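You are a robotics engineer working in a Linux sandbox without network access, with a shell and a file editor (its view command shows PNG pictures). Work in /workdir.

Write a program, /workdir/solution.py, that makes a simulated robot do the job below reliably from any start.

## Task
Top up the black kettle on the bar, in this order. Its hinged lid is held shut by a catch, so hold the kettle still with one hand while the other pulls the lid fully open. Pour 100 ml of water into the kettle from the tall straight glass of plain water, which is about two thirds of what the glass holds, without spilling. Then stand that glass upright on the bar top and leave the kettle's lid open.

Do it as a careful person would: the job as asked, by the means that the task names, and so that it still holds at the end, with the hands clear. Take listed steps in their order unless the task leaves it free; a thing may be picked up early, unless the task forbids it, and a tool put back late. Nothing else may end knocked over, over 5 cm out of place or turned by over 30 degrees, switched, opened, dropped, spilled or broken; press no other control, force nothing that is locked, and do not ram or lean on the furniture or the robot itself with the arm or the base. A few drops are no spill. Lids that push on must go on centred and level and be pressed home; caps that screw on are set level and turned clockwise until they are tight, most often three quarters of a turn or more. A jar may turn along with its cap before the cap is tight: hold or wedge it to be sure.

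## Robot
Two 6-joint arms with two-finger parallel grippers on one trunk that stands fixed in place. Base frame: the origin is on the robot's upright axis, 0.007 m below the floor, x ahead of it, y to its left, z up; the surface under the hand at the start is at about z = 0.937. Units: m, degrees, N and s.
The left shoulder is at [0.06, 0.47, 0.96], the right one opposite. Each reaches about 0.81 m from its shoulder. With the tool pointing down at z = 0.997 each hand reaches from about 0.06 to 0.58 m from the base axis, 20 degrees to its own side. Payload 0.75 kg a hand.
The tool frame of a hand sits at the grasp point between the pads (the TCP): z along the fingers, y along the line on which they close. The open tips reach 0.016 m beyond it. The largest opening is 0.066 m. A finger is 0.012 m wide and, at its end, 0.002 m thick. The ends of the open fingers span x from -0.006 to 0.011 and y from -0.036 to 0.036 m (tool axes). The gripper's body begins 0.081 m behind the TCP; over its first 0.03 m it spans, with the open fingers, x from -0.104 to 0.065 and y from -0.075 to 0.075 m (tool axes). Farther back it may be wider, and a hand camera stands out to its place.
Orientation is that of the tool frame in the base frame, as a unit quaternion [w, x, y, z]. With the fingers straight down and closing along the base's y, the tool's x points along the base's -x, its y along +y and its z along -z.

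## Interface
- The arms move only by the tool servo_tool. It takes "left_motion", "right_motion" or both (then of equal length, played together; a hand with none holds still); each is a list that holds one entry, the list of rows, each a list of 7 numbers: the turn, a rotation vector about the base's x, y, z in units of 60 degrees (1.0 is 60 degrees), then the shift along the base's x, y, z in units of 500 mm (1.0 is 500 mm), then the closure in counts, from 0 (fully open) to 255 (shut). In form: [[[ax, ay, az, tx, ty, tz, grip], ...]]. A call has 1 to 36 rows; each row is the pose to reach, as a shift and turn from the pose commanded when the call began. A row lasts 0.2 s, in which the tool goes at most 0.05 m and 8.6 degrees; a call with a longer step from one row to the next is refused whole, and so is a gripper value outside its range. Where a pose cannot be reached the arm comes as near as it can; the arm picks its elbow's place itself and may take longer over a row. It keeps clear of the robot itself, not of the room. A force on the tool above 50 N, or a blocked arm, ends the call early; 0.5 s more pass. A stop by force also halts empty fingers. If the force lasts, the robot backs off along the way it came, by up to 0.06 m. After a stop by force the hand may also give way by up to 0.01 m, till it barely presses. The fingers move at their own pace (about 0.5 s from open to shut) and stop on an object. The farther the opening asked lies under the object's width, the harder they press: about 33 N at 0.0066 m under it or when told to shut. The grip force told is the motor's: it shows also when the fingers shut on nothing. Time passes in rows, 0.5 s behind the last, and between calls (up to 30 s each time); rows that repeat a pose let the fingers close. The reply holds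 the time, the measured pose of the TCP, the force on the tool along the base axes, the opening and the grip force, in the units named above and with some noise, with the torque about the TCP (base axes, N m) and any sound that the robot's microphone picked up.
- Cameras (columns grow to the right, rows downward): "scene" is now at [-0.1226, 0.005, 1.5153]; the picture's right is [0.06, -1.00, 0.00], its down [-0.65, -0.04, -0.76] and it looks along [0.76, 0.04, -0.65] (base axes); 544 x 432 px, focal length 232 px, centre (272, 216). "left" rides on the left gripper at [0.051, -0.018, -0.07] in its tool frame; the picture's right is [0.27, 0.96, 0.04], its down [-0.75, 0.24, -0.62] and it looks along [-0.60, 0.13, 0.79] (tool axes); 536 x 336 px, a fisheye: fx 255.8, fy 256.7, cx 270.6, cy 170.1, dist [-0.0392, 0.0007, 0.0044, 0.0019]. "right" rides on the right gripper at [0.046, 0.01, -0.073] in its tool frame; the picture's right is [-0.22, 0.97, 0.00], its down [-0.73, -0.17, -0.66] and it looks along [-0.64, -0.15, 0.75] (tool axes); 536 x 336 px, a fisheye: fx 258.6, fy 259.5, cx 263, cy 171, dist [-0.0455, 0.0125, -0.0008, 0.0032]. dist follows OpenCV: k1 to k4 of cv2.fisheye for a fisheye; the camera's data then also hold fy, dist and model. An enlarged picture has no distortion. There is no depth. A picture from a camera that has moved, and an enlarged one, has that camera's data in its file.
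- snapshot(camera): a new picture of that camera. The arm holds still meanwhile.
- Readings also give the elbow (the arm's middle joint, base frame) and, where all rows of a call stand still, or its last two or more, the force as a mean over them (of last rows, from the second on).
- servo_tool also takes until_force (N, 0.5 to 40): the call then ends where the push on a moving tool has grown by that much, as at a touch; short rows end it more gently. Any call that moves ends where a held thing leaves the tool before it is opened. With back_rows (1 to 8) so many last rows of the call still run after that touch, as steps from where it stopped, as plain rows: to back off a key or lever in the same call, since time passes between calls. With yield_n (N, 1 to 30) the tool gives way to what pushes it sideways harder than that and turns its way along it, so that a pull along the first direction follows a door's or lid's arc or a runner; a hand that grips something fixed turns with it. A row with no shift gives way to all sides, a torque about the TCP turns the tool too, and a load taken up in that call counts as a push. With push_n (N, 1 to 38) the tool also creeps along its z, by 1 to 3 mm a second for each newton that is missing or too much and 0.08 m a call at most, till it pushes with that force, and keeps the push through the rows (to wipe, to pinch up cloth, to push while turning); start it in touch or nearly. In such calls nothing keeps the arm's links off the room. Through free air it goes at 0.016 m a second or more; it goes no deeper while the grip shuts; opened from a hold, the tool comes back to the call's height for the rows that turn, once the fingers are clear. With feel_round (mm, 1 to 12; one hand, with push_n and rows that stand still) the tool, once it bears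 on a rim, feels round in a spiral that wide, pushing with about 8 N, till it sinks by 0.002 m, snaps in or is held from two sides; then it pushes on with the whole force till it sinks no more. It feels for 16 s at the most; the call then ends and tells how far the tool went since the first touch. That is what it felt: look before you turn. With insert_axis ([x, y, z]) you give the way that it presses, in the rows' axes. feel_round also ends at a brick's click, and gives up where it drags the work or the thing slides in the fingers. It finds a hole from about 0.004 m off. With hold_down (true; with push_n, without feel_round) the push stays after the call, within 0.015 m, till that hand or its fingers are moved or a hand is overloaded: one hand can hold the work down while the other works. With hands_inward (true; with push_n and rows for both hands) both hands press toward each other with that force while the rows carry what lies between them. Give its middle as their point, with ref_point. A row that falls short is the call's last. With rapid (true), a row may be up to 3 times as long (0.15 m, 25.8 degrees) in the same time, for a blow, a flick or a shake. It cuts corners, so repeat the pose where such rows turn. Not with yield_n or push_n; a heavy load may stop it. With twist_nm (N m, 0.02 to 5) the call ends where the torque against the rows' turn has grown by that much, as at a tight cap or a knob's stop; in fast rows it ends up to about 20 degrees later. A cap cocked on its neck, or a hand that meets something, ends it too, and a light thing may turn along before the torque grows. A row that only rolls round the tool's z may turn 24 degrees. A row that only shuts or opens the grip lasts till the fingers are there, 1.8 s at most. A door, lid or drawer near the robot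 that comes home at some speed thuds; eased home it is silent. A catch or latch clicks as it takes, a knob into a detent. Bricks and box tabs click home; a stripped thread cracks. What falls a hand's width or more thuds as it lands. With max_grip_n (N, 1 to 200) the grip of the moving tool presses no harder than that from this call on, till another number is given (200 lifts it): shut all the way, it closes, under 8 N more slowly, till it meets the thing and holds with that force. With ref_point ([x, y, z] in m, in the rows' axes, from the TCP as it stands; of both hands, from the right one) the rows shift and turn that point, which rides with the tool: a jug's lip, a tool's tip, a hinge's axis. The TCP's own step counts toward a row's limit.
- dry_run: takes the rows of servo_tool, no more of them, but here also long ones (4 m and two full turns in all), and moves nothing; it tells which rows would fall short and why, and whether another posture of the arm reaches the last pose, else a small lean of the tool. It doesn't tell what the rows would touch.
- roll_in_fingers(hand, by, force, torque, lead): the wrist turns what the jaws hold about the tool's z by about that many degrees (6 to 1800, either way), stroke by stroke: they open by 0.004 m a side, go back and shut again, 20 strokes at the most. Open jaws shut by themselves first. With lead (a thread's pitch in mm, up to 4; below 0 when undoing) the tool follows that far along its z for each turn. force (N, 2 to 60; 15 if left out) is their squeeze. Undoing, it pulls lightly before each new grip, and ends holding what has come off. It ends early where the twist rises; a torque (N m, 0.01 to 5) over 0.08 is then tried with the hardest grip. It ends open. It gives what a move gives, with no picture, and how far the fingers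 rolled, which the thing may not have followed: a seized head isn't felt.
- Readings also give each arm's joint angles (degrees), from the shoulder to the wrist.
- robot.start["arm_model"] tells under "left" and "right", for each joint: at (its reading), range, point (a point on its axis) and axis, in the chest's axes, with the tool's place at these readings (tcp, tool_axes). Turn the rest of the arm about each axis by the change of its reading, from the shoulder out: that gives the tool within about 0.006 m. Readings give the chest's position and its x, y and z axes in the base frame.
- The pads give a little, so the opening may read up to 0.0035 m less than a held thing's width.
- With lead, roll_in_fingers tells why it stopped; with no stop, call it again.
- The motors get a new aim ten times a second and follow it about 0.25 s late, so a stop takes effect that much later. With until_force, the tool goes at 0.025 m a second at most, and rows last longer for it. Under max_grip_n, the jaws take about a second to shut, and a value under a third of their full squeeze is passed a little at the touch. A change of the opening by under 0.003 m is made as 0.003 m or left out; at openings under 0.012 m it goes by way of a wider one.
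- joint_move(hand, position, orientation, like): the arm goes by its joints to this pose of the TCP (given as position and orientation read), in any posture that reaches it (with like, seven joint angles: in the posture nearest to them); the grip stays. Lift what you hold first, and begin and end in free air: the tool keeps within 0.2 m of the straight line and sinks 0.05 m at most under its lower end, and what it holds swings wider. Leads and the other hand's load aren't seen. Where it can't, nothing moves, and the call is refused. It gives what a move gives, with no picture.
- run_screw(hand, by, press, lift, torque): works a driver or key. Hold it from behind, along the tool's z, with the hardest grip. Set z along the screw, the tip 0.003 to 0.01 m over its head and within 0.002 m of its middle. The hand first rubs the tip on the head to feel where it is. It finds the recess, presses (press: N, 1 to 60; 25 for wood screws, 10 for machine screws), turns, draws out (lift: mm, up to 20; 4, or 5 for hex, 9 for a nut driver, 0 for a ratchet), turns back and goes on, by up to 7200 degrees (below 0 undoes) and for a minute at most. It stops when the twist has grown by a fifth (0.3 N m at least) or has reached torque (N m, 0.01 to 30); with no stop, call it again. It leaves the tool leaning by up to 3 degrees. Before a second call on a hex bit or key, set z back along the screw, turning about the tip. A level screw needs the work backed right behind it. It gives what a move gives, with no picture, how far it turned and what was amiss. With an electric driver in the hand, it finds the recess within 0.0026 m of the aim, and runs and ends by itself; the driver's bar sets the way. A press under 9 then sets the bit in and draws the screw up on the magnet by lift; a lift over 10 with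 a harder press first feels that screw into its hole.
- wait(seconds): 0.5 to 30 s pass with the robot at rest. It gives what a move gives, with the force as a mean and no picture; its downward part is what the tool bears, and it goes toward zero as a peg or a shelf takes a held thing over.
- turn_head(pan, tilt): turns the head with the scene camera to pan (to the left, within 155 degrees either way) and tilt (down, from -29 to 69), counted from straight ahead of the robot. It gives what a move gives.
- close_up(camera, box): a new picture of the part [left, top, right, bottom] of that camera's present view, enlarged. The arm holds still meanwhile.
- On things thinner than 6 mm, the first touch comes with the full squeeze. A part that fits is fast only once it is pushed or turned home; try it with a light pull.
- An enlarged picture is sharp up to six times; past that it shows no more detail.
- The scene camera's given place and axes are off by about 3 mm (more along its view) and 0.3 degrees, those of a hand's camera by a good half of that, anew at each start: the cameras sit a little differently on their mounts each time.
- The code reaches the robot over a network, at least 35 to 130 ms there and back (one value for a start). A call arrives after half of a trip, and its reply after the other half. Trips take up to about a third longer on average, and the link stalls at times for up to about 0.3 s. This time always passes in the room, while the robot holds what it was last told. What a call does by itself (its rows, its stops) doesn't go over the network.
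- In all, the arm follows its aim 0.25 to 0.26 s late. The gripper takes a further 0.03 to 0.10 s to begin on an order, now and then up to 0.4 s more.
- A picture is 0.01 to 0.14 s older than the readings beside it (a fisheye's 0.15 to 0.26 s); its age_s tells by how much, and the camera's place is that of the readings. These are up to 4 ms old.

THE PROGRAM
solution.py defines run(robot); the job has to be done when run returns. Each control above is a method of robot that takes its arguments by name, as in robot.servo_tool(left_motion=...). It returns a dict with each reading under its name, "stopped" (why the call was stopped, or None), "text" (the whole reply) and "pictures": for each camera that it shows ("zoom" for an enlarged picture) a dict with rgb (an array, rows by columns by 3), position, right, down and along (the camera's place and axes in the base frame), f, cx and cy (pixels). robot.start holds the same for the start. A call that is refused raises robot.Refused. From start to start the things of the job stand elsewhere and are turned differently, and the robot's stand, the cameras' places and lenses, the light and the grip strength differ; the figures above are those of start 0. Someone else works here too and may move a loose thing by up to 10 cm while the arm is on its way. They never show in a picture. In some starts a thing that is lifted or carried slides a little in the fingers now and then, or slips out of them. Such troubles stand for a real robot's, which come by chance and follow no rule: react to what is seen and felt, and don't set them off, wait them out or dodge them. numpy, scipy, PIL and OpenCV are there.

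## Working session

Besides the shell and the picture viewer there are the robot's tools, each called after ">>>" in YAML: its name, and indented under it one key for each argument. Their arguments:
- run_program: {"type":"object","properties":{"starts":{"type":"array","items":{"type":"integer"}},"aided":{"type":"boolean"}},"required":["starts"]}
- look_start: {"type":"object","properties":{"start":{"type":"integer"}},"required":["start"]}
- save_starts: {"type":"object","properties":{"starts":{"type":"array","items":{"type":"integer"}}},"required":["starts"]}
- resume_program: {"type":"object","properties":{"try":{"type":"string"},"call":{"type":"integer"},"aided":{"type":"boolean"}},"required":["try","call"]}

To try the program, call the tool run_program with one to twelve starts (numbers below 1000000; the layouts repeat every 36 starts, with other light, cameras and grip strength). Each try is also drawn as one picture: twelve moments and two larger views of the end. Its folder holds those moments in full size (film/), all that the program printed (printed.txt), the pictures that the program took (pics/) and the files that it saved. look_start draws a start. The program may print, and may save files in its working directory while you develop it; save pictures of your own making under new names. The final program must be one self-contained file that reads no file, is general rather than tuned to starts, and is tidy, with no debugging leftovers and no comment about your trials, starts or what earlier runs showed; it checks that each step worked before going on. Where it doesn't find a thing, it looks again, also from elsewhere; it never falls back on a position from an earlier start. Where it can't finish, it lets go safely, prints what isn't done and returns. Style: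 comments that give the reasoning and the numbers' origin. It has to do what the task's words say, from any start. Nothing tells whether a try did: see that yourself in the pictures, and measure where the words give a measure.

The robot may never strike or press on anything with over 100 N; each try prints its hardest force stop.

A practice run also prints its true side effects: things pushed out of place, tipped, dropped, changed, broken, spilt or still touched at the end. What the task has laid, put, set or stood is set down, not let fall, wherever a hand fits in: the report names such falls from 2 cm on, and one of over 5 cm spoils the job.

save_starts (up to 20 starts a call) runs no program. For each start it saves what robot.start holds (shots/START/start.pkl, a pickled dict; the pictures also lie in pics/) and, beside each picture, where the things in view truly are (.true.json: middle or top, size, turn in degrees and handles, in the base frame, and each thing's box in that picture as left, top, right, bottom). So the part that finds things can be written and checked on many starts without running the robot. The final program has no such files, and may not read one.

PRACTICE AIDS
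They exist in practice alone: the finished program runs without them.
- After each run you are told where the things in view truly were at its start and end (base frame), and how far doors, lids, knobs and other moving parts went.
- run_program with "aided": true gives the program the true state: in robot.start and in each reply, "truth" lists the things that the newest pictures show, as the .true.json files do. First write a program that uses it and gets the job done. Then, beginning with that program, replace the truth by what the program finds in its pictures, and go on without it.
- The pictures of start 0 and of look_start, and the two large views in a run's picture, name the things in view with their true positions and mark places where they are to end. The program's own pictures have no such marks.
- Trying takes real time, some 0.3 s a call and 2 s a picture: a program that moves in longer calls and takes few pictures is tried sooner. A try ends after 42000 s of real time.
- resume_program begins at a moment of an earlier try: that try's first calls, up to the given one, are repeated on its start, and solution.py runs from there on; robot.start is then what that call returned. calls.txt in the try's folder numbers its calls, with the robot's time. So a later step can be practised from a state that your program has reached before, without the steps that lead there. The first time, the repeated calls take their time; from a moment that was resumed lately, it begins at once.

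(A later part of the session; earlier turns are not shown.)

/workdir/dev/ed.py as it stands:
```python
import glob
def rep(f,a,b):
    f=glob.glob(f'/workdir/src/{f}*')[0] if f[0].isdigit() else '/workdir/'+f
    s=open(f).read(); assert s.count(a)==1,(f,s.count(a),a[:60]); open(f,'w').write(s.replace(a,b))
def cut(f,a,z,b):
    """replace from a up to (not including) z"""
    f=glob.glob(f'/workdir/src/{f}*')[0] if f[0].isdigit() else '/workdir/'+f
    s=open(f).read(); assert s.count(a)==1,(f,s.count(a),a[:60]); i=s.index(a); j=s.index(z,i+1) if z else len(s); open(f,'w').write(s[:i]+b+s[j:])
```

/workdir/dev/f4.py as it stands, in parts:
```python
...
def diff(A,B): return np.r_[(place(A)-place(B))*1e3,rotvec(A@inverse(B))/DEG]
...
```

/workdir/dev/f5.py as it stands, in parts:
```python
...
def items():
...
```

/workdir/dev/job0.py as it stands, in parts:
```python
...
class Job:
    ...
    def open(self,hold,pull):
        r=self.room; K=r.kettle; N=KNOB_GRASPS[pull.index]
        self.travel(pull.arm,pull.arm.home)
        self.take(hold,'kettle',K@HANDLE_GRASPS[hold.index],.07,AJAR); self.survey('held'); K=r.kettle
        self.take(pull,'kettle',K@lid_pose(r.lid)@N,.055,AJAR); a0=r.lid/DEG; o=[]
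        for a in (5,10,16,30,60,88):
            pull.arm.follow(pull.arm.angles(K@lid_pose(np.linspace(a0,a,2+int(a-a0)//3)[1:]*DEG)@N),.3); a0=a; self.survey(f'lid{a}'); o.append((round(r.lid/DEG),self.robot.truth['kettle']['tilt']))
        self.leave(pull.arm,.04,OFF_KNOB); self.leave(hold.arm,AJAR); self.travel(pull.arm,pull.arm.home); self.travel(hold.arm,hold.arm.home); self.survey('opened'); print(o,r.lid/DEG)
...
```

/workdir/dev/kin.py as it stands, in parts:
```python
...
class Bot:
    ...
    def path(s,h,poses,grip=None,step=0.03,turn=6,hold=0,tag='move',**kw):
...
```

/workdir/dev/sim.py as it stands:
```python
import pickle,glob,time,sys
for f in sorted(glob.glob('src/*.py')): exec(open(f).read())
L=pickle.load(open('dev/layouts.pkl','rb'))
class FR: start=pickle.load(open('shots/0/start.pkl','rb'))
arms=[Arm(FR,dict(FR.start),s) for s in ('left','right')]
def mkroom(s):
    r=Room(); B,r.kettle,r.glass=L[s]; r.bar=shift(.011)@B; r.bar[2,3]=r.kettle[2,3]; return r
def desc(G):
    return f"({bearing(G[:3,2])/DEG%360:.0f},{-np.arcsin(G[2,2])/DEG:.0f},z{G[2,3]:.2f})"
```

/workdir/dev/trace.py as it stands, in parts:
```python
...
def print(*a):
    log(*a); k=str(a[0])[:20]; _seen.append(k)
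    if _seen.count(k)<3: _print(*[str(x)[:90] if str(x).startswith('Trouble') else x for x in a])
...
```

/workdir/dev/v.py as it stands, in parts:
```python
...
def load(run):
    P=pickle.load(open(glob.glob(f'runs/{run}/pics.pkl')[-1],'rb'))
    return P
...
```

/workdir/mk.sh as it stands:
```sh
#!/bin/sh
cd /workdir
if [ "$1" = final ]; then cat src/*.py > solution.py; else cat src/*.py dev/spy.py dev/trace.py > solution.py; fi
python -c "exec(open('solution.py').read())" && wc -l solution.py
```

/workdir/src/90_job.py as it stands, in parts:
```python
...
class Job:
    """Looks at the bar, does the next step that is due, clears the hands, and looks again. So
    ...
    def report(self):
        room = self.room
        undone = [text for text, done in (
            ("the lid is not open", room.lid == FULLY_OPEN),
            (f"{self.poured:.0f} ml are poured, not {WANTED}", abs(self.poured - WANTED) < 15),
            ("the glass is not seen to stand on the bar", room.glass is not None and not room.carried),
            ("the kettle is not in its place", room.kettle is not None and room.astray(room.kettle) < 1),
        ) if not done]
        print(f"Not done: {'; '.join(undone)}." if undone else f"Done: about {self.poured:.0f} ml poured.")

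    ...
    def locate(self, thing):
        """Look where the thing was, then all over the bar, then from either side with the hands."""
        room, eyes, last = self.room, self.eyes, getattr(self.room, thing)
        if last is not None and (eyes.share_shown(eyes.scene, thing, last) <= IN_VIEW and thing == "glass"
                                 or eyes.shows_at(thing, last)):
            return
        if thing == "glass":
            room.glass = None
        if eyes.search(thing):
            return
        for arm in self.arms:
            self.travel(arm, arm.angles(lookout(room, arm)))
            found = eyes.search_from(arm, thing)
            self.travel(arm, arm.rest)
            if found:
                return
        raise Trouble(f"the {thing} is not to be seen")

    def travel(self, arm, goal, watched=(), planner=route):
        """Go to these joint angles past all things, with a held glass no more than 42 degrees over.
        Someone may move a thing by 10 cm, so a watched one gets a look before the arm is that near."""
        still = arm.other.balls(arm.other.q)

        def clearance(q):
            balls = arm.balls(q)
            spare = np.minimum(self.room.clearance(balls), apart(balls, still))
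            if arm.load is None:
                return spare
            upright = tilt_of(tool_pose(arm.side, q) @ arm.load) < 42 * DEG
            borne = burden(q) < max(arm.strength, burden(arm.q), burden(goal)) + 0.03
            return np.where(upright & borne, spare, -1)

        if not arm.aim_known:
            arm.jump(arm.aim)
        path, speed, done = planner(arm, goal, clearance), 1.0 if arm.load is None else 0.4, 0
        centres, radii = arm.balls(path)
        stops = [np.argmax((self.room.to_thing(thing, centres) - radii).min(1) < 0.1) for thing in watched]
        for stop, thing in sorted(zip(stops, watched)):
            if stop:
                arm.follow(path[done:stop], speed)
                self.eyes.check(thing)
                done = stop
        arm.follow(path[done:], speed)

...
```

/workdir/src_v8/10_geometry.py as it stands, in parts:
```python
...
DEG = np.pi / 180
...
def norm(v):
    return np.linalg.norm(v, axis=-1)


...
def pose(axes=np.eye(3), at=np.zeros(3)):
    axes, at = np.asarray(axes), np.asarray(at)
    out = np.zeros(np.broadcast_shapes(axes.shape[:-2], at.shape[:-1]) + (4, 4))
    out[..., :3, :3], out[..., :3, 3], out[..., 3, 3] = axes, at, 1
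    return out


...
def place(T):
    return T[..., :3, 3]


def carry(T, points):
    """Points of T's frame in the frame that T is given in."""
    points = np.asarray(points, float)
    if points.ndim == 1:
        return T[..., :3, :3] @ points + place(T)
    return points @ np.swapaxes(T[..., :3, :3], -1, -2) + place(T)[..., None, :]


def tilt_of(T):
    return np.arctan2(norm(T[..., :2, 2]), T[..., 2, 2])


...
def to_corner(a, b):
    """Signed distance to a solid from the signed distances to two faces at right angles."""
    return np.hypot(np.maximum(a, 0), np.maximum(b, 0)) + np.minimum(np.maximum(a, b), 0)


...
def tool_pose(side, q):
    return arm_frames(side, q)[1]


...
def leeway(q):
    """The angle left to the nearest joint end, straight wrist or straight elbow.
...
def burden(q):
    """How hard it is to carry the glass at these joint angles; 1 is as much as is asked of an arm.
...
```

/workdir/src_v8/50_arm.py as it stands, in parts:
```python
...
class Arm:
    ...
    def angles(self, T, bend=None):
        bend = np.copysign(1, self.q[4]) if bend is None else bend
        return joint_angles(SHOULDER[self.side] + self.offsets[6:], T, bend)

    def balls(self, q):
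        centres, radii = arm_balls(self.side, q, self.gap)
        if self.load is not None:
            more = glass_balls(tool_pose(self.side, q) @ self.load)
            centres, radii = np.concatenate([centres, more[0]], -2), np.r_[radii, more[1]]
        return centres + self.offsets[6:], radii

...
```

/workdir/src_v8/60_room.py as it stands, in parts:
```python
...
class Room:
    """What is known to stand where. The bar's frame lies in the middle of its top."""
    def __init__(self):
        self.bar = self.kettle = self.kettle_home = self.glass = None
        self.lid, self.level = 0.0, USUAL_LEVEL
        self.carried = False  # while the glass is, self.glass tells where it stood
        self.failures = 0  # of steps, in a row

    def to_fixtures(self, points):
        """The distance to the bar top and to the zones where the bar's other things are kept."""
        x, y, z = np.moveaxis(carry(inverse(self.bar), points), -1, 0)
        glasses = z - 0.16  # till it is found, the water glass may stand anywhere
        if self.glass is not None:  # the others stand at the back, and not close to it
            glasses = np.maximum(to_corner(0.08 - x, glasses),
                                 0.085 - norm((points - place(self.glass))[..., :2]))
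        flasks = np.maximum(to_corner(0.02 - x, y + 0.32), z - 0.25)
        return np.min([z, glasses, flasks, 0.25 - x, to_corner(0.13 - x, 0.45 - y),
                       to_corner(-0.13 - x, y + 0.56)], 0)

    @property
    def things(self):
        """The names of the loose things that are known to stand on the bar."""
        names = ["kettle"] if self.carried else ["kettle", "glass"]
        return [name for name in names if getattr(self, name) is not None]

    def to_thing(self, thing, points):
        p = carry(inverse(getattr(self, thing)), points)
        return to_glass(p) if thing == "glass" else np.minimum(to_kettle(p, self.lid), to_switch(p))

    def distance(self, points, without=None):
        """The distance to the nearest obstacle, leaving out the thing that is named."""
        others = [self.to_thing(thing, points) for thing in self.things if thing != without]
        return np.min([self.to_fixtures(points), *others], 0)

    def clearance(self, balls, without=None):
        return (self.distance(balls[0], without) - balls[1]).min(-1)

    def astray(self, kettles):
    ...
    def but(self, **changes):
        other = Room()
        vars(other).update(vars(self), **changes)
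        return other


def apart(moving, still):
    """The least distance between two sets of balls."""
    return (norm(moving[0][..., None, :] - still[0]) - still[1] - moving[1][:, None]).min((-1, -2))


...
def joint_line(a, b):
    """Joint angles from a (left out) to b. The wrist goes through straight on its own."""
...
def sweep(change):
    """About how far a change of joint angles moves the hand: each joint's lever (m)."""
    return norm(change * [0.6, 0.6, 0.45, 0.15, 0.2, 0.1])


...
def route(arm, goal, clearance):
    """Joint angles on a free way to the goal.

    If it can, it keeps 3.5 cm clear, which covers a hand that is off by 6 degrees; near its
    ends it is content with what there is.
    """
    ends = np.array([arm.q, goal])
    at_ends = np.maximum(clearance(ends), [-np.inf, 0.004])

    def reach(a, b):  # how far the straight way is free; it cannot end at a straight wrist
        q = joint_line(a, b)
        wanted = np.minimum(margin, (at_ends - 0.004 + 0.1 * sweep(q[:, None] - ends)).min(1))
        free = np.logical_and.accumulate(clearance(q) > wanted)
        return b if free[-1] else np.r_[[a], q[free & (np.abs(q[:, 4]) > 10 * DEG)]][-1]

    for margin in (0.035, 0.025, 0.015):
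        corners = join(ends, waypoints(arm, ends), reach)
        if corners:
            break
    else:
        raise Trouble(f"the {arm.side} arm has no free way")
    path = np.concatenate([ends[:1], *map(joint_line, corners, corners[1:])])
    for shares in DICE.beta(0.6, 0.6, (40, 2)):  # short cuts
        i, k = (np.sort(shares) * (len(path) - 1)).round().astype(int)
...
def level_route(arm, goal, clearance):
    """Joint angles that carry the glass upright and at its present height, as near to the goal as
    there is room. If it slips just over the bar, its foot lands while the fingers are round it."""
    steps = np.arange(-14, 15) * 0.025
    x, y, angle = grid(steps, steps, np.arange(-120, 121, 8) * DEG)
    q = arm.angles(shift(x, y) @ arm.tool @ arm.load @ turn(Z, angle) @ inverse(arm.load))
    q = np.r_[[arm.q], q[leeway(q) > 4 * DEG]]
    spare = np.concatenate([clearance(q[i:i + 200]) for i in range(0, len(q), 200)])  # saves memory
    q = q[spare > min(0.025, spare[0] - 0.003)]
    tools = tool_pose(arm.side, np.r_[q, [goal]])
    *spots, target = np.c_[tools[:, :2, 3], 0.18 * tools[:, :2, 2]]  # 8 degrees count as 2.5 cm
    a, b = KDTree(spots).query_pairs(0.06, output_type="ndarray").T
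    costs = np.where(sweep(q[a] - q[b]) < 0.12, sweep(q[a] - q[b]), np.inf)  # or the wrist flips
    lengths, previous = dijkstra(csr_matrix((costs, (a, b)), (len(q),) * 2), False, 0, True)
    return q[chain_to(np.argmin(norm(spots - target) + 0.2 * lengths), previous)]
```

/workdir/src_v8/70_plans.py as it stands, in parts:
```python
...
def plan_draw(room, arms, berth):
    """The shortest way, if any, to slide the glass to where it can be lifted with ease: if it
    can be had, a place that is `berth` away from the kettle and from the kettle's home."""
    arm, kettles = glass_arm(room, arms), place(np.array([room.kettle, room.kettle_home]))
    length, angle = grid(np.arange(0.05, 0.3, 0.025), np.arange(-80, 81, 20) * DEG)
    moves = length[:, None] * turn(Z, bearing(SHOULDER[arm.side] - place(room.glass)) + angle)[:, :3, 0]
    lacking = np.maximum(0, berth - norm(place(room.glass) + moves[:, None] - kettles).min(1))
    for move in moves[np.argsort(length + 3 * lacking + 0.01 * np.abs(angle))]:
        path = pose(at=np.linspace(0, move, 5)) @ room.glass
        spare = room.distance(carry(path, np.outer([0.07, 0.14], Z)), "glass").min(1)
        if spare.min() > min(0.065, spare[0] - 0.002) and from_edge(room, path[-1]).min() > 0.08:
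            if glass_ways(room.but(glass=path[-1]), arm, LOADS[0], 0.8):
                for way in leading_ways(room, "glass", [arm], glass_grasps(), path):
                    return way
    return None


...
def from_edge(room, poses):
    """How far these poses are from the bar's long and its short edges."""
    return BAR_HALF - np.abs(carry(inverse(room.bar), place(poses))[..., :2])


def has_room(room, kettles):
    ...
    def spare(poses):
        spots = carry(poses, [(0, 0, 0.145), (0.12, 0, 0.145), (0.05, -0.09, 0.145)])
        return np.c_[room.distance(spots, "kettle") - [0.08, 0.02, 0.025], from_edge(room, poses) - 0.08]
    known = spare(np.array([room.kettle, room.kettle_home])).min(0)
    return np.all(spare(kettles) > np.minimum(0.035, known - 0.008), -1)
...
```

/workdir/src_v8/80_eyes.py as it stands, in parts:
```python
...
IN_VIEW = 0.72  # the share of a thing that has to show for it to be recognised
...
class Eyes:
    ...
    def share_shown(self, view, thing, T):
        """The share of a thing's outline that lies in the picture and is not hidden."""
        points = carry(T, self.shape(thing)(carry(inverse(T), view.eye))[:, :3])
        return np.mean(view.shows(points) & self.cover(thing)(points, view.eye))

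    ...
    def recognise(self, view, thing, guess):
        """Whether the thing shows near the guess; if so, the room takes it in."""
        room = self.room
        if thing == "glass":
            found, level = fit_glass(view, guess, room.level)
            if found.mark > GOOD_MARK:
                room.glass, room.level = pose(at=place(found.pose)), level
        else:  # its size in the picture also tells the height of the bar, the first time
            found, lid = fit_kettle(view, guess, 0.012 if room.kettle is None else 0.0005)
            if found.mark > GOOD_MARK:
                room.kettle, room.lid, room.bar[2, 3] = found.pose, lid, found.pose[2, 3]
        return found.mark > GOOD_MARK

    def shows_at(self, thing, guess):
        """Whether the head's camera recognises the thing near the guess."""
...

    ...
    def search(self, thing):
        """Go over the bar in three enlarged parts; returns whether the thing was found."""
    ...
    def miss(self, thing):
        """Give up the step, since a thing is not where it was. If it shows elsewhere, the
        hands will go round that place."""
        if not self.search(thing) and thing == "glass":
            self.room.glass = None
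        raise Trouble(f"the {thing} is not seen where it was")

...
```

```bash
cd /workdir && cat dev/a27.py | head -70; cat dev/trace.py | head -80
```

```text
exec(open('dev/sim.py').read())
D=pickle.load(open('dev/carry.pkl','rb'))
class A2(Arm):
    gap=0.058
    @property
    def q(self): return self._q
arms=[A2(FR,dict(FR.start),s) for s in ('left','right')]
arms[0].other,arms[1].other=arms[1],arms[0]
def low_way(arm, goal, clearance):
    steps = np.arange(-14, 15) * 0.025
    x, y, angle = grid(steps, steps, np.arange(-120, 121, 8) * DEG)
    q = arm.angles(shift(x, y) @ arm.tool @ arm.load @ turn(Z, angle) @ inverse(arm.load))
    q = q[leeway(q) > 4 * DEG]
    q = np.r_[[arm.q], q[clearance(q) > min(0.025, clearance(arm.q) - 0.003)]]
    tools = tool_pose(arm.side, np.r_[q,[goal]])
    spots = np.c_[place(tools), 0.18 * tools[:, :2, 2]]
    a, b = KDTree(spots[:-1]).query_pairs(0.06, output_type="ndarray").T
    cost = sweep(q[a] - q[b])
    lengths, previous = dijkstra(csr_matrix((cost + 9 * (cost > 0.12), (a, b)), (len(q),) * 2), False, 0, True)
    return q[chain_to(np.argmin(norm((spots[:-1]-spots[-1])*[1,1,0,1,1]) + 0.1 * lengths), previous)]
for name,side,A,B,ga,gb,rm in D:
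    room=Room(); vars(room).update(rm); arm=arms[side=='right']
    for a in arms: a._q=a.rest; a.load=None
    arm.load=inverse(A)@ga
    still=arm.other.balls(arm.other.q)
    qs=[arm.angles(A,b) for b in (1,-1)]; arm._q=max(qs,key=lambda q:np.nan_to_num(leeway(q),nan=-9))
    poses,costs,styles=pour_styles(arm.load)
    w=ways(room,'kettle',[arm],poses,costs,laden=5)
    if not w: print(name,'no pour'); continue
    goal=w[0].q[0]
    def clearance(q):
        balls = arm.balls(q)
        spare = np.minimum(room.clearance(balls), apart(balls, still))
        upright = tilt_of(tool_pose(arm.side, q) @ arm.load) < 42 * DEG
        borne = burden(q) < max(arm.strength, burden(arm.q), burden(goal)) + 0.03
        return np.where(upright & borne, spare, -1)
    def L_(p):
        G=tool_pose(side,np.r_[[arm.q],p]); return norm(np.diff(place(G),axis=0)).sum()
    try: d=L_(route(arm,goal,clearance))
    except Trouble: d=np.nan
    c0=clearance(arm.q)
    t=time.time(); p=low_way(arm,goal,clearance); t=time.time()-t; l=L_(p); q0=arm.q; arm._q=p[-1]
    try: r=L_(route(arm,goal,clearance))
    except Trouble: r=np.nan
    print(name[9:],side[0],f"dir {d:.2f} low {l:.2f} n{len(p)} rest {r:.2f} q5 {q0[4]/DEG:.0f} {p[-1][4]/DEG:.0f} {goal[4]/DEG:.0f} left {np.round(place(tool_pose(side,goal))-place(arm.tool),2)} {rotvec(tool_pose(side,goal)@inverse(arm.tool))[2]/DEG:.0f}")
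import time as _t, traceback as _tb
PICS=[]; S=None; J=None; OUT=[]
def _wrap(owner,name,after=None,before=None):
    f=owner[name] if isinstance(owner,dict) else getattr(owner,name)
    def g(*a,**k):
        if before: before(*a,**k)
        r=f(*a,**k)
        if after: after(r,*a,**k)
        return r
    owner.__setitem__(name,g) if isinstance(owner,dict) else setattr(owner,name,g)
_last=[]
_wrap(globals(),'fit',lambda r,v,sh,g,fr,*a:_last.append((r,v,g,fr)))
def _d(D): return fm(np.r_[place(D)*1e3,bearing(D[:3,0])/DEG],0)
def _err(thing):
    r=J.room
    if thing=='kettle' and 'kettle' in S.truth and r.kettle is not None: return fm(np.r_[(place(r.kettle)-place(S.K()))*1e3,bearing((inverse(S.K())@r.kettle)[:3,0])/DEG],0)+f" lid {r.lid/DEG:.0f}/{S.truth['kettle lid']['now']} tilt {S.truth['kettle']['tilt']}"
    if thing=='glass' and r.glass is not None: return (fm((place(r.glass)-place(S.G()))*1e3,0) if 'tall glass' in S.truth else '')+f' level {r.level*1e3:.1f}'
    return _d(r.kettle)+f' lid {r.lid/DEG:.0f}' if thing=='kettle' and r.kettle is not None else ''
def _keep(tag,n,text,**k):
    if not _last: return log(tag,'no look')
    f,v,g,fr=max(_last[-n:],key=lambda x:x[0].support); r=J.room; pic=dict(v.picture); pic['rgb']=cv2.imencode('.png',pic['rgb'])[1]
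    log(f'P{len(PICS)}',tag,[round(x[0].mark,2) for x in _last[-n:]],round(f.support),text)
    PICS.append(dict(tag=tag,pic=pic,fit=tuple(f),guess=g,freedom=fr,room=dict(vars(r)),truth=dict(S.truth),tools=[a.tool for a in J.arms],gaps=[a.gap for a in J.arms],balls=[a.balls(a.q) for a in J.arms],**k)); _last.clear()
_wrap(Eyes,'recognise',lambda r,e,v,th,g:_keep('rec '+th,1,f'{r} '+_err(th)))
_wrap(Eyes,'guesses',lambda r,e,v,th:_keep('guess '+th,8,''),lambda *a:_last.clear())
_wrap(Eyes,'aim_at',lambda r,e,a,th:_keep('aim '+th,2 if th=='glass' else 9,f'{r} {a.side} {fm(a.offsets[:6]/DEG)} {fm(a.offsets[6:]*1e3)} '+(_err(th) if th=='glass' else ''),side=a.side))
def _guard(name,fn):
    f=getattr(Eyes,name)
    def g(*a):
        _last.clear(); r=None
        try: r=f(*a); return r
        finally: fn(r,*a)
    setattr(Eyes,name,g)
_guard('check',lambda r,e,th:_keep('check' if th=='kettle' else 'check glass',1,_err(th)+(f' sh{e.share_shown(e.scene,th,getattr(e.room,th)):.2f}' if getattr(e.room,th) is not None else '')+(f' d{1e3*norm(place(_last[-1][0].pose)-place(_last[-1][2])):.0f}' if _last else '')))
_guard('held_kettle',lambda r,e,a:_keep('follow',1,_err('kettle')+f'/{tilt_of(r)/DEG:.1f}',side=a.side))
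def _g(r,e,a):
    f,v,g,fr=_last[-7]; D=inverse(g)@a.tool@a.load; _last[:]=[(x[0]._replace(support=float(np.allclose(x[0].pose,a.tool@a.load))),*x[1:]) for x in _last]; G=a.tool@a.load; t=S.truth.get('tall glass',{})
    _keep('gauge',7,f"slip {fm((carry(D,GRIP_HEIGHT*Z)-GRIP_HEIGHT*Z)*1e3)} {fm(rotvec(D)/DEG)} tilt {np.arccos(min(1,G[2,2]))/DEG:.1f}/{t.get('tilt')} "+(fm((carry(G,.075*Z)-t['centre'])*1e3,0) if t else '')+f' burden {burden(a.q):.2f}',side=a.side)
_guard('check_load',_g)
_hl=[]
def _rl(r,v,T,e):
    if J.room.carried: _hl.append(r); PICS[-1]['level']=r; log(f'LEVEL {r*1e3:.1f} expected {e*1e3:.1f}')
_wrap(globals(),'read_level',_rl)
MOVES=[]
def _pl(r,a,aims,**k):
    if len(aims): MOVES.append((a.side,a.read_angles(),np.array(aims[-8:]),a.load is not None,a.closure,a.reading('contact_force')))
_wrap(Arm,'play',_pl)
def desc(G): return f"({bearing(G[:3,2])/DEG%360:.0f},{-np.arcsin(G[2,2])/DEG:.0f},z{G[2,3]:.2f})"
_goal=[]
def _lead(j,w,th,b):
    if w:
        D=w.poses[-3]@inverse(w.poses[3]); _goal[:]=[(th,getattr(j.room,th)@D)]; log('LEAD',th,w.arm.side,desc(w.poses[3]),round(w.merit,2),_d(D))
        OUT.append(f'{w.arm.side[0]}{bearing(D[:3,0])/DEG:.0f}' if th=='kettle' else 'G'+w.arm.side[0])
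_wrap(Job,'lead',None,_lead)
def _sv(r,j):
    if _goal: th,T=_goal.pop(); log('SLID err',_d(inverse(T)@getattr(j.room,th)))
_wrap(Job,'survey',_sv)
_wrap(Job,'open_lid',None,lambda j,h,p:(OUT.append('O'),log('OPEN',h.arm.side,desc(h.poses[3]),round(h.merit,2),desc(p.poses[3]),round(p.merit,2))))
_lv=[]
import sys as _sys
def _fo(r,a,st,F,*_):
    if F[2]>0:
        L=_sys._getframe(2).f_locals
        if S.truth and L['effort']>8: S.zoom(place(a.tool),6)
        log('CATCH',L['effort'],round((a.tool[2,3]-L['shut'][2,3])*1e3),round(norm(a.reading('contact_force'))),*([S.truth['kettle']['tilt'],S.truth['kettle lid']['now']] if S.truth else []))
_wrap(Arm,'strain',_fo)
_wrap(Job,'fill',None,lambda j,w:(OUT.append('P'+w.arm.side[0]),_lv.append(j.room.level),log('FILL',w.arm.side,desc(w.poses[3]),round(w.merit,2))))
_wrap(Job,'pour',None,lambda j,a,st:log('POUR',fm(st[:2]/DEG,0),st[2]))
def _w(r,a,sec):
    if sec>=3:
        G=a.tool@a.load
        if S.truth: S.zoom(carry(G,.12*Z),4)
        log('TIPPED',round(np.arccos(G[2,2])/DEG,1),'lip',fm(carry(inverse(J.room.kettle)@G,.15*Z)*1e3,0))
_wrap(Arm,'wait',_w)

_seen=[]
def print(*a):
    log(*a); k=str(a[0])[:20]; _seen.append(k)
    if _seen.count(k)<3: _print(*[str(x)[:90] if str(x).startswith('Trouble') else x for x in a])
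STOP=None
```

```bash
cd /workdir && python - <<'E'
exec(open('dev/ed.py').read())
rep('60','''        """The distance to the bar top and to the zones where the bar's other things are kept."""''','''        """The distances to the bar top, to the zone of its glasses and to that of its other things."""''')
rep('60','''        return np.min([z, glasses, flasks, 0.25 - x, to_corner(0.13 - x, 0.45 - y),
                       to_corner(-0.13 - x, y + 0.56)], 0)
''','''        corners = to_corner(0.13 - x, 0.45 - y), to_corner(-0.13 - x, y + 0.56)
        return z, glasses, np.min([flasks, 0.25 - x, *corners], 0)
''')
rep('60','''    def distance(self, points, without=None):
        """The distance to the nearest obstacle, leaving out the thing that is named."""
        others = [self.to_thing(thing, points) for thing in self.things if thing != without]
        return np.min([self.to_fixtures(points), *others], 0)

    def clearance(self, balls, without=None):
        return (self.distance(balls[0], without) - balls[1]).min(-1)
''','''    def distances(self, points, without=None):
        """One row of distances for each obstacle, leaving out the thing that is named."""
        others = [self.to_thing(thing, points) for thing in self.things if thing != without]
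        return np.array([*self.to_fixtures(points), *others])

    def clearance(self, balls, without=None):
        return (self.distances(balls[0], without) - balls[1]).min((0, -1))
''')
rep('70','room.distance(carry(path, np.outer([0.07, 0.14], Z)), "glass").min(1)','room.distances(carry(path, np.outer([0.07, 0.14], Z)), "glass").min((0, 2))')
rep('70','''        return np.c_[room.distance(spots, "kettle") - [0.08, 0.02, 0.025], from_edge(room, poses) - 0.08]
''','''        nearest = room.distances(spots, "kettle").min(0)
        return np.c_[nearest - [0.08, 0.02, 0.025], from_edge(room, poses) - 0.08]
''')
cut('60','''    If it can, it keeps 3.5 cm clear''','''        return b if free[-1]''','''    If it can, it keeps 3.5 cm clear, which covers a hand that is off by 6 degrees; near its
    ends it is content with what there is. clearance() has a column for each obstacle: a start
    within one, as when a thing has been moved, is no leave to go through the others.
    """
    ends = np.array([arm.q, goal])
    at_ends = np.maximum(clearance(ends), [[-np.inf], [0.004]])
    at_ends = np.minimum(at_ends, np.maximum(at_ends.min(1, keepdims=True), 0.012))

    def reach(a, b):  # how far the straight way is free; it cannot end at a straight wrist
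        q, growth = joint_line(a, b), np.where(at_ends < 0, 10 * margin, 0.1)
        wanted = (at_ends - 0.004 + growth * sweep(q[:, None] - ends)[..., None]).min(1)
        free = np.logical_and.accumulate(np.all(clearance(q) > np.minimum(wanted, margin), 1))
''')
rep('60','''    spare = np.concatenate([clearance(q[i:i + 200]) for i in range(0, len(q), 200)])  # saves memory
''','''    spare = np.concatenate([clearance(q[i:i + 200]).min(1) for i in range(0, len(q), 200)])  # saves memory
''')
cut('90','''            balls = arm.balls(q)
            spare = np.minimum(self.room.clearance''','''        if not arm.aim_known:''','''            centres, radii = balls = arm.balls(q)
            spare = np.c_[(self.room.distances(centres) - radii).min(2).T, apart(balls, still)]
            if arm.load is None:
                return spare
            upright = tilt_of(tool_pose(arm.side, q) @ arm.load) < 42 * DEG
            borne = burden(q) < max(arm.strength, burden(arm.q), burden(goal)) + 0.03
            return np.c_[spare, np.where(upright & borne, 1, -np.inf)]

''')
E
awk 'length>108' src/*.py; cat dev/sim.py | head -40; ls runs/*/pics.pkl 2>/dev/null | wc -l; ls runs/087_start202
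```

```text
import pickle,glob,time,sys
for f in sorted(glob.glob('src/*.py')): exec(open(f).read())
L=pickle.load(open('dev/layouts.pkl','rb'))
class FR: start=pickle.load(open('shots/0/start.pkl','rb'))
arms=[Arm(FR,dict(FR.start),s) for s in ('left','right')]
def mkroom(s):
    r=Room(); B,r.kettle,r.glass=L[s]; r.bar=shift(.011)@B; r.bar[2,3]=r.kettle[2,3]; return r
def desc(G):
    return f"({bearing(G[:3,2])/DEG%360:.0f},{-np.arcsin(G[2,2])/DEG:.0f},z{G[2,3]:.2f})"
102
calls.txt
film
film.png
log.txt
moves.pkl
pics
pics.pkl
printed.txt
solution.py
```

```bash
cd /workdir && python - <<'E'
exec(open('dev/ed.py').read())
cut('90','''            upright = tilt_of(tool_pose''','''        if not arm.aim_known:''','''            tilt_left = 42 * DEG - tilt_of(tool_pose(arm.side, q) @ arm.load)
            strength_left = max(arm.strength, burden(arm.q), burden(goal)) + 0.03 - burden(q)
            return np.c_[spare, 10 * tilt_left, 10 * strength_left]  # tenfold, so margins hardly count

''')
E
cat > dev/a30.py <<'E'
import pickle,glob,time,sys
for f in sorted(glob.glob(sys.argv[1]+'/*.py')): exec(open(f).read())
class FR: start=pickle.load(open('shots/0/start.pkl','rb')); Refused=KeyError
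class A2(Arm):
    gap=0.066
    @property
    def q(self): return self._q
    def follow(self,p,s): self.path=p
Arm=A2
J=Job(FR)
import os
if not os.path.exists('dev/looks.pkl'):
    D=[]
    for f in sorted(glob.glob('runs/0[3-8]*/pics.pkl')):
        try: P=pickle.load(open(f,'rb'))
        except Exception: continue
        for p in P:
            if p['tag'].startswith('aim') and 'tools' in p and p['room'].get('glass') is not None: D.append((f[5:-9],p['tag'],p['side'],p['tools'],p['room']))
    pickle.dump(D,open('dev/looks.pkl','wb'))
D=pickle.load(open('dev/looks.pkl','rb'))
D=D[::int(sys.argv[2])]; print(len(D))
res={m:[] for m in ('out','home','lost')}
for name,tag,side,tools,rm in D:
    arm=J.arms[side=='right']; T=tools[side=='right']
    for a in J.arms: a._q=a.rest
    q=max([arm.angles(T,b) for b in (1,-1)],key=lambda q:np.nan_to_num(leeway(q),nan=-9))
    if np.isnan(q).any(): continue
    full=Room(); vars(full).update(rm)
    for m in res:
        J.room=full.but(glass=None) if m=='lost' else full
        arm._q,goal=(arm.rest,q) if m=='out' else (q,arm.rest)
        t=time.time()
        try:
            J.travel(arm,goal); c,r=arm.balls(arm.path); c0,_=arm.balls(q)
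            low=(c[...,2]-r).min(1)<full.bar[2,3]+.15
            res[m].append([1,time.time()-t,*[min((full.to_thing(th,c)-r).min()+max(0,.01-(full.to_thing(th,c0)-r).min()),.05) for th in ('kettle','glass')],sweep(np.diff(arm.path,axis=0)).sum(),norm(np.diff(place(tool_pose(side,arm.path))[:,:2],axis=0))[low[1:]].sum()])
        except Trouble: res[m].append([0,time.time()-t]+[np.nan]*4); print('fail',m,name,tag,round(full.clearance(arm.balls(q)),3))
for m,r in res.items():
    r=np.array(r); print(m,'ok',r[:,0].mean().round(3),'t',r[:,1].mean().round(2),'kettle/glass<0',(r[:,2:4]<0).sum(0),'min',np.nanmin(r[:,2:4],0).round(3),'len',np.nanmean(r[:,4]).round(2),'low way',np.nanmean(r[:,5]).round(2))
E
(python dev/a30.py src_v8 5 > /tmp/o1 2>&1 &) ; python dev/a30.py src 5 2>&1 | tail -20; sleep 5; tail -20 /tmp/o1
```

```text
205
out ok 1.0 t 0.07 kettle/glass<0 [0 0] min [0.021 0.018] len 0.83 low way 0.16
home ok 1.0 t 0.06 kettle/glass<0 [0 0] min [0.023 0.019] len 0.83 low way 0.14
lost ok 1.0 t 0.11 kettle/glass<0 [ 0 11] min [ 0.013 -0.015] len 0.88 low way 0.07
205
out ok 1.0 t 0.07 kettle/glass<0 [0 0] min [0.021 0.018] len 0.83 low way 0.16
home ok 1.0 t 0.06 kettle/glass<0 [0 0] min [0.023 0.019] len 0.83 low way 0.14
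lost ok 1.0 t 0.02 kettle/glass<0 [16 13] min [-0.063 -0.011] len 0.8 low way 0.16
```

```bash
cd /workdir && python - <<'E'
exec(open('dev/ed.py').read())
rep('60','''        self.failures = 0''','''        self.missing = True  # while the glass is, self.glass tells where it was last seen
        self.failures = 0''')
rep('60','''        if self.glass is not None:  # the others''','''        if not self.missing:  # the others''')
rep('80','''                room.glass, room.level = pose(at=place(found.pose)), level
''','''                room.glass, room.level, room.missing = pose(at=place(found.pose)), level, False
''')
rep('80','''            self.room.glass = None
''','''            self.room.missing = True
''')
rep('90','''room.glass is not None and not room.carried)''','''not room.missing and not room.carried)''')
cut('90','''        if last is not None and (eyes.share_shown''','''        if eyes.search(thing):''','''        if last is not None:
            hidden = thing == "glass" and eyes.share_shown(eyes.scene, thing, last) <= IN_VIEW
            if hidden and not room.missing or eyes.shows_at(thing, last):
                return
        room.missing |= thing == "glass"
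''')
rep('dev/a30.py',"full=Room(); vars(full).update(rm)","full=Room(); vars(full).update(rm,missing=False)")
rep('dev/a30.py',"full.but(glass=None)","full.but(missing=True)")
rep('dev/sim.py',"r=Room(); ","r=Room(); r.missing=False; ")
E
grep -n "glass is None\|glass is not None\|glass = None" src/*.py; python dev/a30.py src 3 2>&1 | tail; ./mk.sh
```

```text
src/60_room.py:10:        self.bar = self.kettle = self.kettle_home = self.glass = None
342
out ok 1.0 t 0.05 kettle/glass<0 [0 0] min [0.02 0.01] len 0.84 low way 0.16
home ok 1.0 t 0.05 kettle/glass<0 [0 0] min [0.021 0.018] len 0.84 low way 0.15
lost ok 1.0 t 0.11 kettle/glass<0 [0 0] min [0.013 0.01 ] len 0.9 low way 0.07
2067 solution.py
```

>>> run_program:
  starts: [238]
  aided: true

```text
start 238: the program ran to its end; ended at 773 s after 323 calls; force stops 0; side effects: none; picture: runs/094_start238/film.png
truly, at the start (base frame, m): kettle middle [0.519, -0.524, 1.026], turned 93.0 degrees; kettle lid middle [0.52, -0.552, 1.127], turned to -0.0 degrees (shut 0.0, open 82.0); tall glass middle [0.706, -0.3, 1.003], turned 133.0 degrees; bar top top [0.642, -0.464, 0.928], turned -95.0 degrees; kettle switch middle [0.614, -0.495, 0.95], turned to -0.0 degrees (shut 0.0, open 14.0)
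truly, at the end (base frame, m): kettle middle [0.519, -0.523, 1.026], turned 91.0 degrees; kettle lid middle [0.518, -0.501, 1.184], turned to 81.9 degrees (shut 0.0, open 82.0); tall glass middle [0.633, -0.29, 1.003], turned 135.0 degrees; bar top top [0.642, -0.464, 0.928], turned -95.0 degrees
truly, parts that move: kettle lid turns from 0 (shut) to 82 (open) degrees: -0 at the start, -0 to 82 on the way, 81.9 at the end; kettle switch turns from 0 (shut) to 14 (open) degrees: -0 at the start, -0 to -0 on the way, 0 at the end; top left bar cupboard drawer slides from 0 (shut) to 455 (open) mm: 0 at the start, 0 to 0 on the way, 0 at the end; second left bar cupboard drawer slides from 0 (shut) to 455 (open) mm: 0 at the start, 0 to 0 on the way, 0 at the end; right bar cupboard drawer slides from 0 (shut) to 455 (open) mm: 0 at the start, 0 to 0 on the way, 0 at the end; atomiser button slides from 0 (shut) to 4 (open) mm: -0 at the start, -0 to -0 on the way, -0 at the end; gift box lid turns from 0 (shut) to 170 (open) degrees: -0 at the start, -0 to -0 on the way, -0 at the end
Trouble: the glass is not seen where it was
Done: about 109 ml poured.
r30 O Gr r-26 Gr Pr r11 [72.5 49.1 32.3] scene [72.8 30.8]
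```

```bash
cd /workdir && cut -c1-150 runs/094_start238/log.txt | grep -v "follow\|CATCH" | sed -n 18,120p
```

```text
  #19 r t64.2 [0.510 -0.392 1.031] F [18 13 -3] gap 0.046 0.0  
  #20 r t65.3 [0.510 -0.392 1.028] F [2 0 5] gap 0.046 0.0  
  #21 r t66.3 [0.511 -0.391 1.026] F [-16 -10 1] gap 0.046 0.0  
  #22 r t68.5 [0.522 -0.447 1.016] F [17 10 -4] gap 0.046 0.1  
  #23 r t69.5 [0.524 -0.447 1.018] F [-17 -8 1] gap 0.046 0.0  
  #24 r t70.7 [0.524 -0.447 1.017] F [-14 -7 2] gap 0.0161 26.1  
  #25 r t72.9 [0.522 -0.397 1.017] F [-14 -18 2] gap 0.0161 26.0  
  #27 r t74.7 [0.520 -0.367 1.017] F [-15 -18 2] gap 0.0161 26.3  
  #29 r t78.5 [0.483 -0.337 1.017] F [17 11 -4] gap 0.0161 26.0  
  #31 r t82.1 [0.448 -0.320 1.017] F [13 10 -4] gap 0.0161 25.5  
  #33 r t84.9 [0.419 -0.263 1.017] F [-5 -19 2] gap 0.0163 26.2  
  #35 r t87.6 [0.386 -0.205 1.016] F [-3 -22 -0] gap 0.0163 26.1  
  #37 r t89.2 [0.379 -0.199 1.016] F [11 15 -7] gap 0.0163 26.1  
  #38 r t90.8 [0.379 -0.199 1.016] F [3 -4 6] gap 0.0163 26.6  
TRUTH led K [0.408, -0.268, 1.026] 119.0 0 lid -0.0 G [0.706, -0.3, 1.003] 0
  #41 r t93.6 [0.379 -0.199 1.016] F [-0 -2 -0] gap 0.0464 0.0  
  #42 r t96.4 [0.311 -0.129 1.038] F [-5 -21 -1] gap 0.0464 0.0  
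  #43 r t98.5 [0.311 -0.128 1.037] F [0 1 0] gap 0.0659 0.0  
  #44 r t106.4 [0.289 -0.376 1.159] F [10 11 10] gap 0.0659 0.0  
  #45 r t112.2 [0.215 -0.474 1.164] F [9 2 12] gap 0.0659 0.0  
P17 rec kettle [0.67] 213 True [4 2 1 -0] lid 0/-0.0 tilt 0
P18 rec glass [0.75] 163 True [3 3 4] level 73.1
SLID err [5 8 0 -4]
OPEN left (160,12,z0.08) 0.98 (240,22,z0.23) 0.92
  #48 l t126.6 [0.353 0.023 1.132] F [-12 12 -4] gap 0.0659 0.1  
  #49 l t129.1 [0.353 -0.055 1.067] F [-9 15 -1] gap 0.0659 0.1  
P19 check [0.65] 196 [4 2 1 -0] lid 0/-0.0 tilt 0 sh1.00 d0
  #51 l t131.2 [0.349 -0.076 1.036] F [-8 13 2] gap 0.0659 0.1  
P20 check glass [0.76] 163 [3 3 4] level 73.1 sh1.00 d0
P21 check [0.65] 195 [4 2 1 -0] lid 0/-0.0 tilt 0 sh1.00 d0
P22 aim kettle [0.68, 0.67, 0.67, 0.68, 0.65, 0.67, 0.67, 0.68, 0.63] 156 True left [0.1 0.0 0.0 0.6 -0.2 -0.1] [0.1 0.7 -0.5] 
  #56 l t140.8 [0.359 -0.134 1.024] F [-10 18 0] gap 0.0659 0.1  
P23 check [0.64] 195 [4 2 1 -0] lid 0/-0.0 tilt 0 sh1.00 d0
P24 aim kettle [0.63, 0.63, 0.63, 0.63, 0.59, 0.62, 0.63, 0.63, 0.58] 152 True left [0.1 0.1 0.1 0.3 -0.1 0.2] [-0.7 2.1 -2.6] 
  #60 l t149.3 [0.359 -0.135 1.025] F [-6 14 4] gap 0.046 0.0  
  #61 l t150.3 [0.358 -0.142 1.012] F [-10 20 2] gap 0.046 0.2  
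  #62 l t151.3 [0.357 -0.146 1.022] F [-1 2 -9] gap 0.046 0.1  
  #63 l t152.3 [0.360 -0.146 1.025] F [-11 16 3] gap 0.046 0.1  
  #64 l t154.7 [0.368 -0.205 1.009] F [-11 21 5] gap 0.046 0.2  
  #65 l t155.9 [0.368 -0.205 1.009] F [-8 15 5] gap 0.0163 25.8  
  #66 r t160.9 [0.278 -0.444 1.137] F [6 4 9] gap 0.0659 0.0  
P25 check [0.65] 190 [4 2 1 0] lid 0/-0.0 tilt 0 sh0.93 d0
  #68 r t166.7 [0.292 -0.305 1.164] F [0 0 8] gap 0.0659 0.1  
P26 check glass [0.75] 158 [3 3 4] level 73.1 sh0.99 d0
P27 check [0.64] 176 [4 2 1 -0] lid 0/-0.0 tilt 0 sh0.86 d0
P28 aim kettle [0.71, 0.7, 0.73, 0.73, 0.67, 0.72, 0.74, 0.7, 0.7] 113 True right [0.2 0.2 -0.2 1.0 -0.6 2.0] [-2.8 -2.2 2.6] 
  #73 r t176.1 [0.382 -0.306 1.177] F [-9 -7 -8] gap 0.0659 0.1  
P29 check [0.58] 119 [4 2 1 0] lid 0/-0.0 tilt 0 sh0.65 d0
P30 aim kettle [0.65, 0.65, 0.66, 0.66, 0.62, 0.65, 0.67, 0.7, 0.68] 72 True right [0.2 0.2 -0.2 1.2 -0.5 2.1] [-1.4 -1.5 4.8] 
  #77 r t183.4 [0.384 -0.306 1.178] F [-4 -9 -6] gap 0.046 0.1  
  #78 r t184.4 [0.391 -0.307 1.169] F [-2 2 6] gap 0.046 0.1  
  #79 r t186.0 [0.431 -0.308 1.154] F [-10 -5 -5] gap 0.046 0.0  
  #80 r t187.0 [0.435 -0.308 1.154] F [-10 -6 -6] gap 0.046 0.1  
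  #81 r t188.0 [0.435 -0.308 1.149] F [1 4 8] gap 0.046 0.0  
  #82 r t189.0 [0.432 -0.310 1.154] F [9 8 3] gap 0.046 0.1  
  #83 r t190.0 [0.432 -0.308 1.156] F [-7 -10 -7] gap 0.046 0.0  
  #84 r t191.4 [0.433 -0.307 1.156] F [-10 -10 -2] gap 0.0213 25.4  
  #85 l t192.8 [0.369 -0.205 1.009] F [7 -12 8] gap 0.0163 26.2  
  #86 r t194.2 [0.432 -0.307 1.156] F [1 1 -16] gap 0.0213 26.2  
  #87 l t195.6 [0.368 -0.205 1.010] F [9 -14 8] gap 0.0163 25.6  
  #88 r t197.0 [0.432 -0.306 1.156] F [-4 3 -18] gap 0.0213 26.5  
TRUTH  K [0.408, -0.268, 1.026] 119.0 0 lid 0.1 G [0.706, -0.3, 1.003] 0
  #90 l t198.6 [0.368 -0.205 1.010] F [13 -20 8] gap 0.0163 26.0  
  #91 r t200.0 [0.433 -0.304 1.162] F [-8 5 -17] gap 0.0209 25.9  
TRUTH  K [0.408, -0.268, 1.026] 119.0 0 lid 5.1 G [0.706, -0.3, 1.003] 0
  #93 l t201.5 [0.369 -0.205 1.010] F [-7 11 5] gap 0.0163 26.3  
  #94 r t209.3 [0.397 -0.242 1.211] F [5 6 11] gap 0.0205 25.8  
  #95 r t211.7 [0.384 -0.222 1.209] F [3 5 12] gap 0.0207 26.1  
TRUTH  K [0.408, -0.268, 1.027] 119.0 0 lid 82.0 G [0.706, -0.3, 1.003] 0
SWING [0.5 -0.5 -0.5 -0.1 -0.6 1.6] 82.0 tilt 0
  #98 r t213.6 [0.385 -0.223 1.204] F [1 2 7] gap 0.0456 0.2  
  #99 r t215.0 [0.354 -0.206 1.197] F [2 -1 6] gap 0.0456 0.0  
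  #100 r t216.7 [0.309 -0.198 1.180] F [4 2 7] gap 0.0456 0.0  
  #101 l t218.7 [0.369 -0.205 1.009] F [0 -2 1] gap 0.0464 0.1  
  #102 l t222.1 [0.354 -0.108 1.032] F [12 -20 -4] gap 0.0464 0.0  
  #103 l t223.3 [0.354 -0.107 1.031] F [10 -19 -3] gap 0.0659 0.0  
  #104 l t231.2 [0.319 0.287 1.151] F [13 -4 8] gap 0.0659 0.1  
  #105 l t234.8 [0.216 0.469 1.163] F [10 -2 10] gap 0.0659 0.1  
  #106 r t236.0 [0.308 -0.198 1.180] F [1 2 6] gap 0.0655 0.2  
  #107 r t244.1 [0.271 -0.466 1.188] F [-1 2 -8] gap 0.0655 0.1  
  #108 r t250.5 [0.214 -0.474 1.164] F [2 1 -10] gap 0.0655 0.0  
P32 rec kettle [0.61] 198 True [5 1 1 -0] lid 82/81.8 tilt 0
LEAD glass right (40,16,z0.06) 0.71 [-164 -115 -0 0]
  #110 r t260.3 [0.296 -0.407 1.117] F [1 1 8] gap 0.0655 0.0  
P33 check [0.61] 197 [5 1 1 -0] lid 82/81.8 tilt 0 sh1.00 d0
  #112 r t268.3 [0.595 -0.393 1.044] F [-16 1 -0] gap 0.0655 0.0  
P34 check glass [0.75] 100 [3 3 4] level 73.1 sh0.61 d0
  #114 r t269.9 [0.615 -0.373 1.028] F [-16 -1 1] gap 0.0655 0.0  
P35 check [0.61] 197 [5 1 1 -0] lid 82/81.8 tilt 0 sh1.00 d0
P36 check glass [0.75] 99 [3 3 4] level 73.1 sh0.61 d0
P37 aim glass [0.5, 0.51] 44 False right [0.2 0.2 -0.2 1.2 -0.5 2.1] [-1.4 -1.5 4.8] [3 3 4] level 73.1
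P38 guess glass [0.44, 0.36, 0.32, 0.0, 0.25, 0.46, 0.72, 0.37] 39 
P39 rec glass [0.22] -8 False [3 3 4] level 73.1
P40 guess glass [0.58, 0.0, 0.5, 0.43, 0.32, 0.4, 0.42, 0.72] 38 
P41 guess glass [0.52, 0.48, 0.45, 0.38, 0.39, 0.4, 0.33, 0.42] 18 
P42 rec glass [0.29] 9 False [3 3 4] level 73.1
Trouble: the glass is not seen where it was
  #124 r t286.3 [0.282 -0.434 1.153] F [1 -2 -10] gap 0.0655 0.1  
  #125 r t287.9 [0.215 -0.473 1.164] F [2 -2 -9] gap 0.0655 0.1  
P43 rec kettle [0.61] 194 True [5 1 1 -0] lid 82/81.8 tilt 0
P44 guess glass [0.41, 0.41, 0.35, 0.34, 0.25, 0.0, 0.41, 0.71] 38 
P45 rec glass [0.28] 7 False [3 3 4] level 73.1
P46 guess glass [0.41, 0.0, 0.41, 0.42, 0.0, 0.0, 0.7, 0.0] 37 
```

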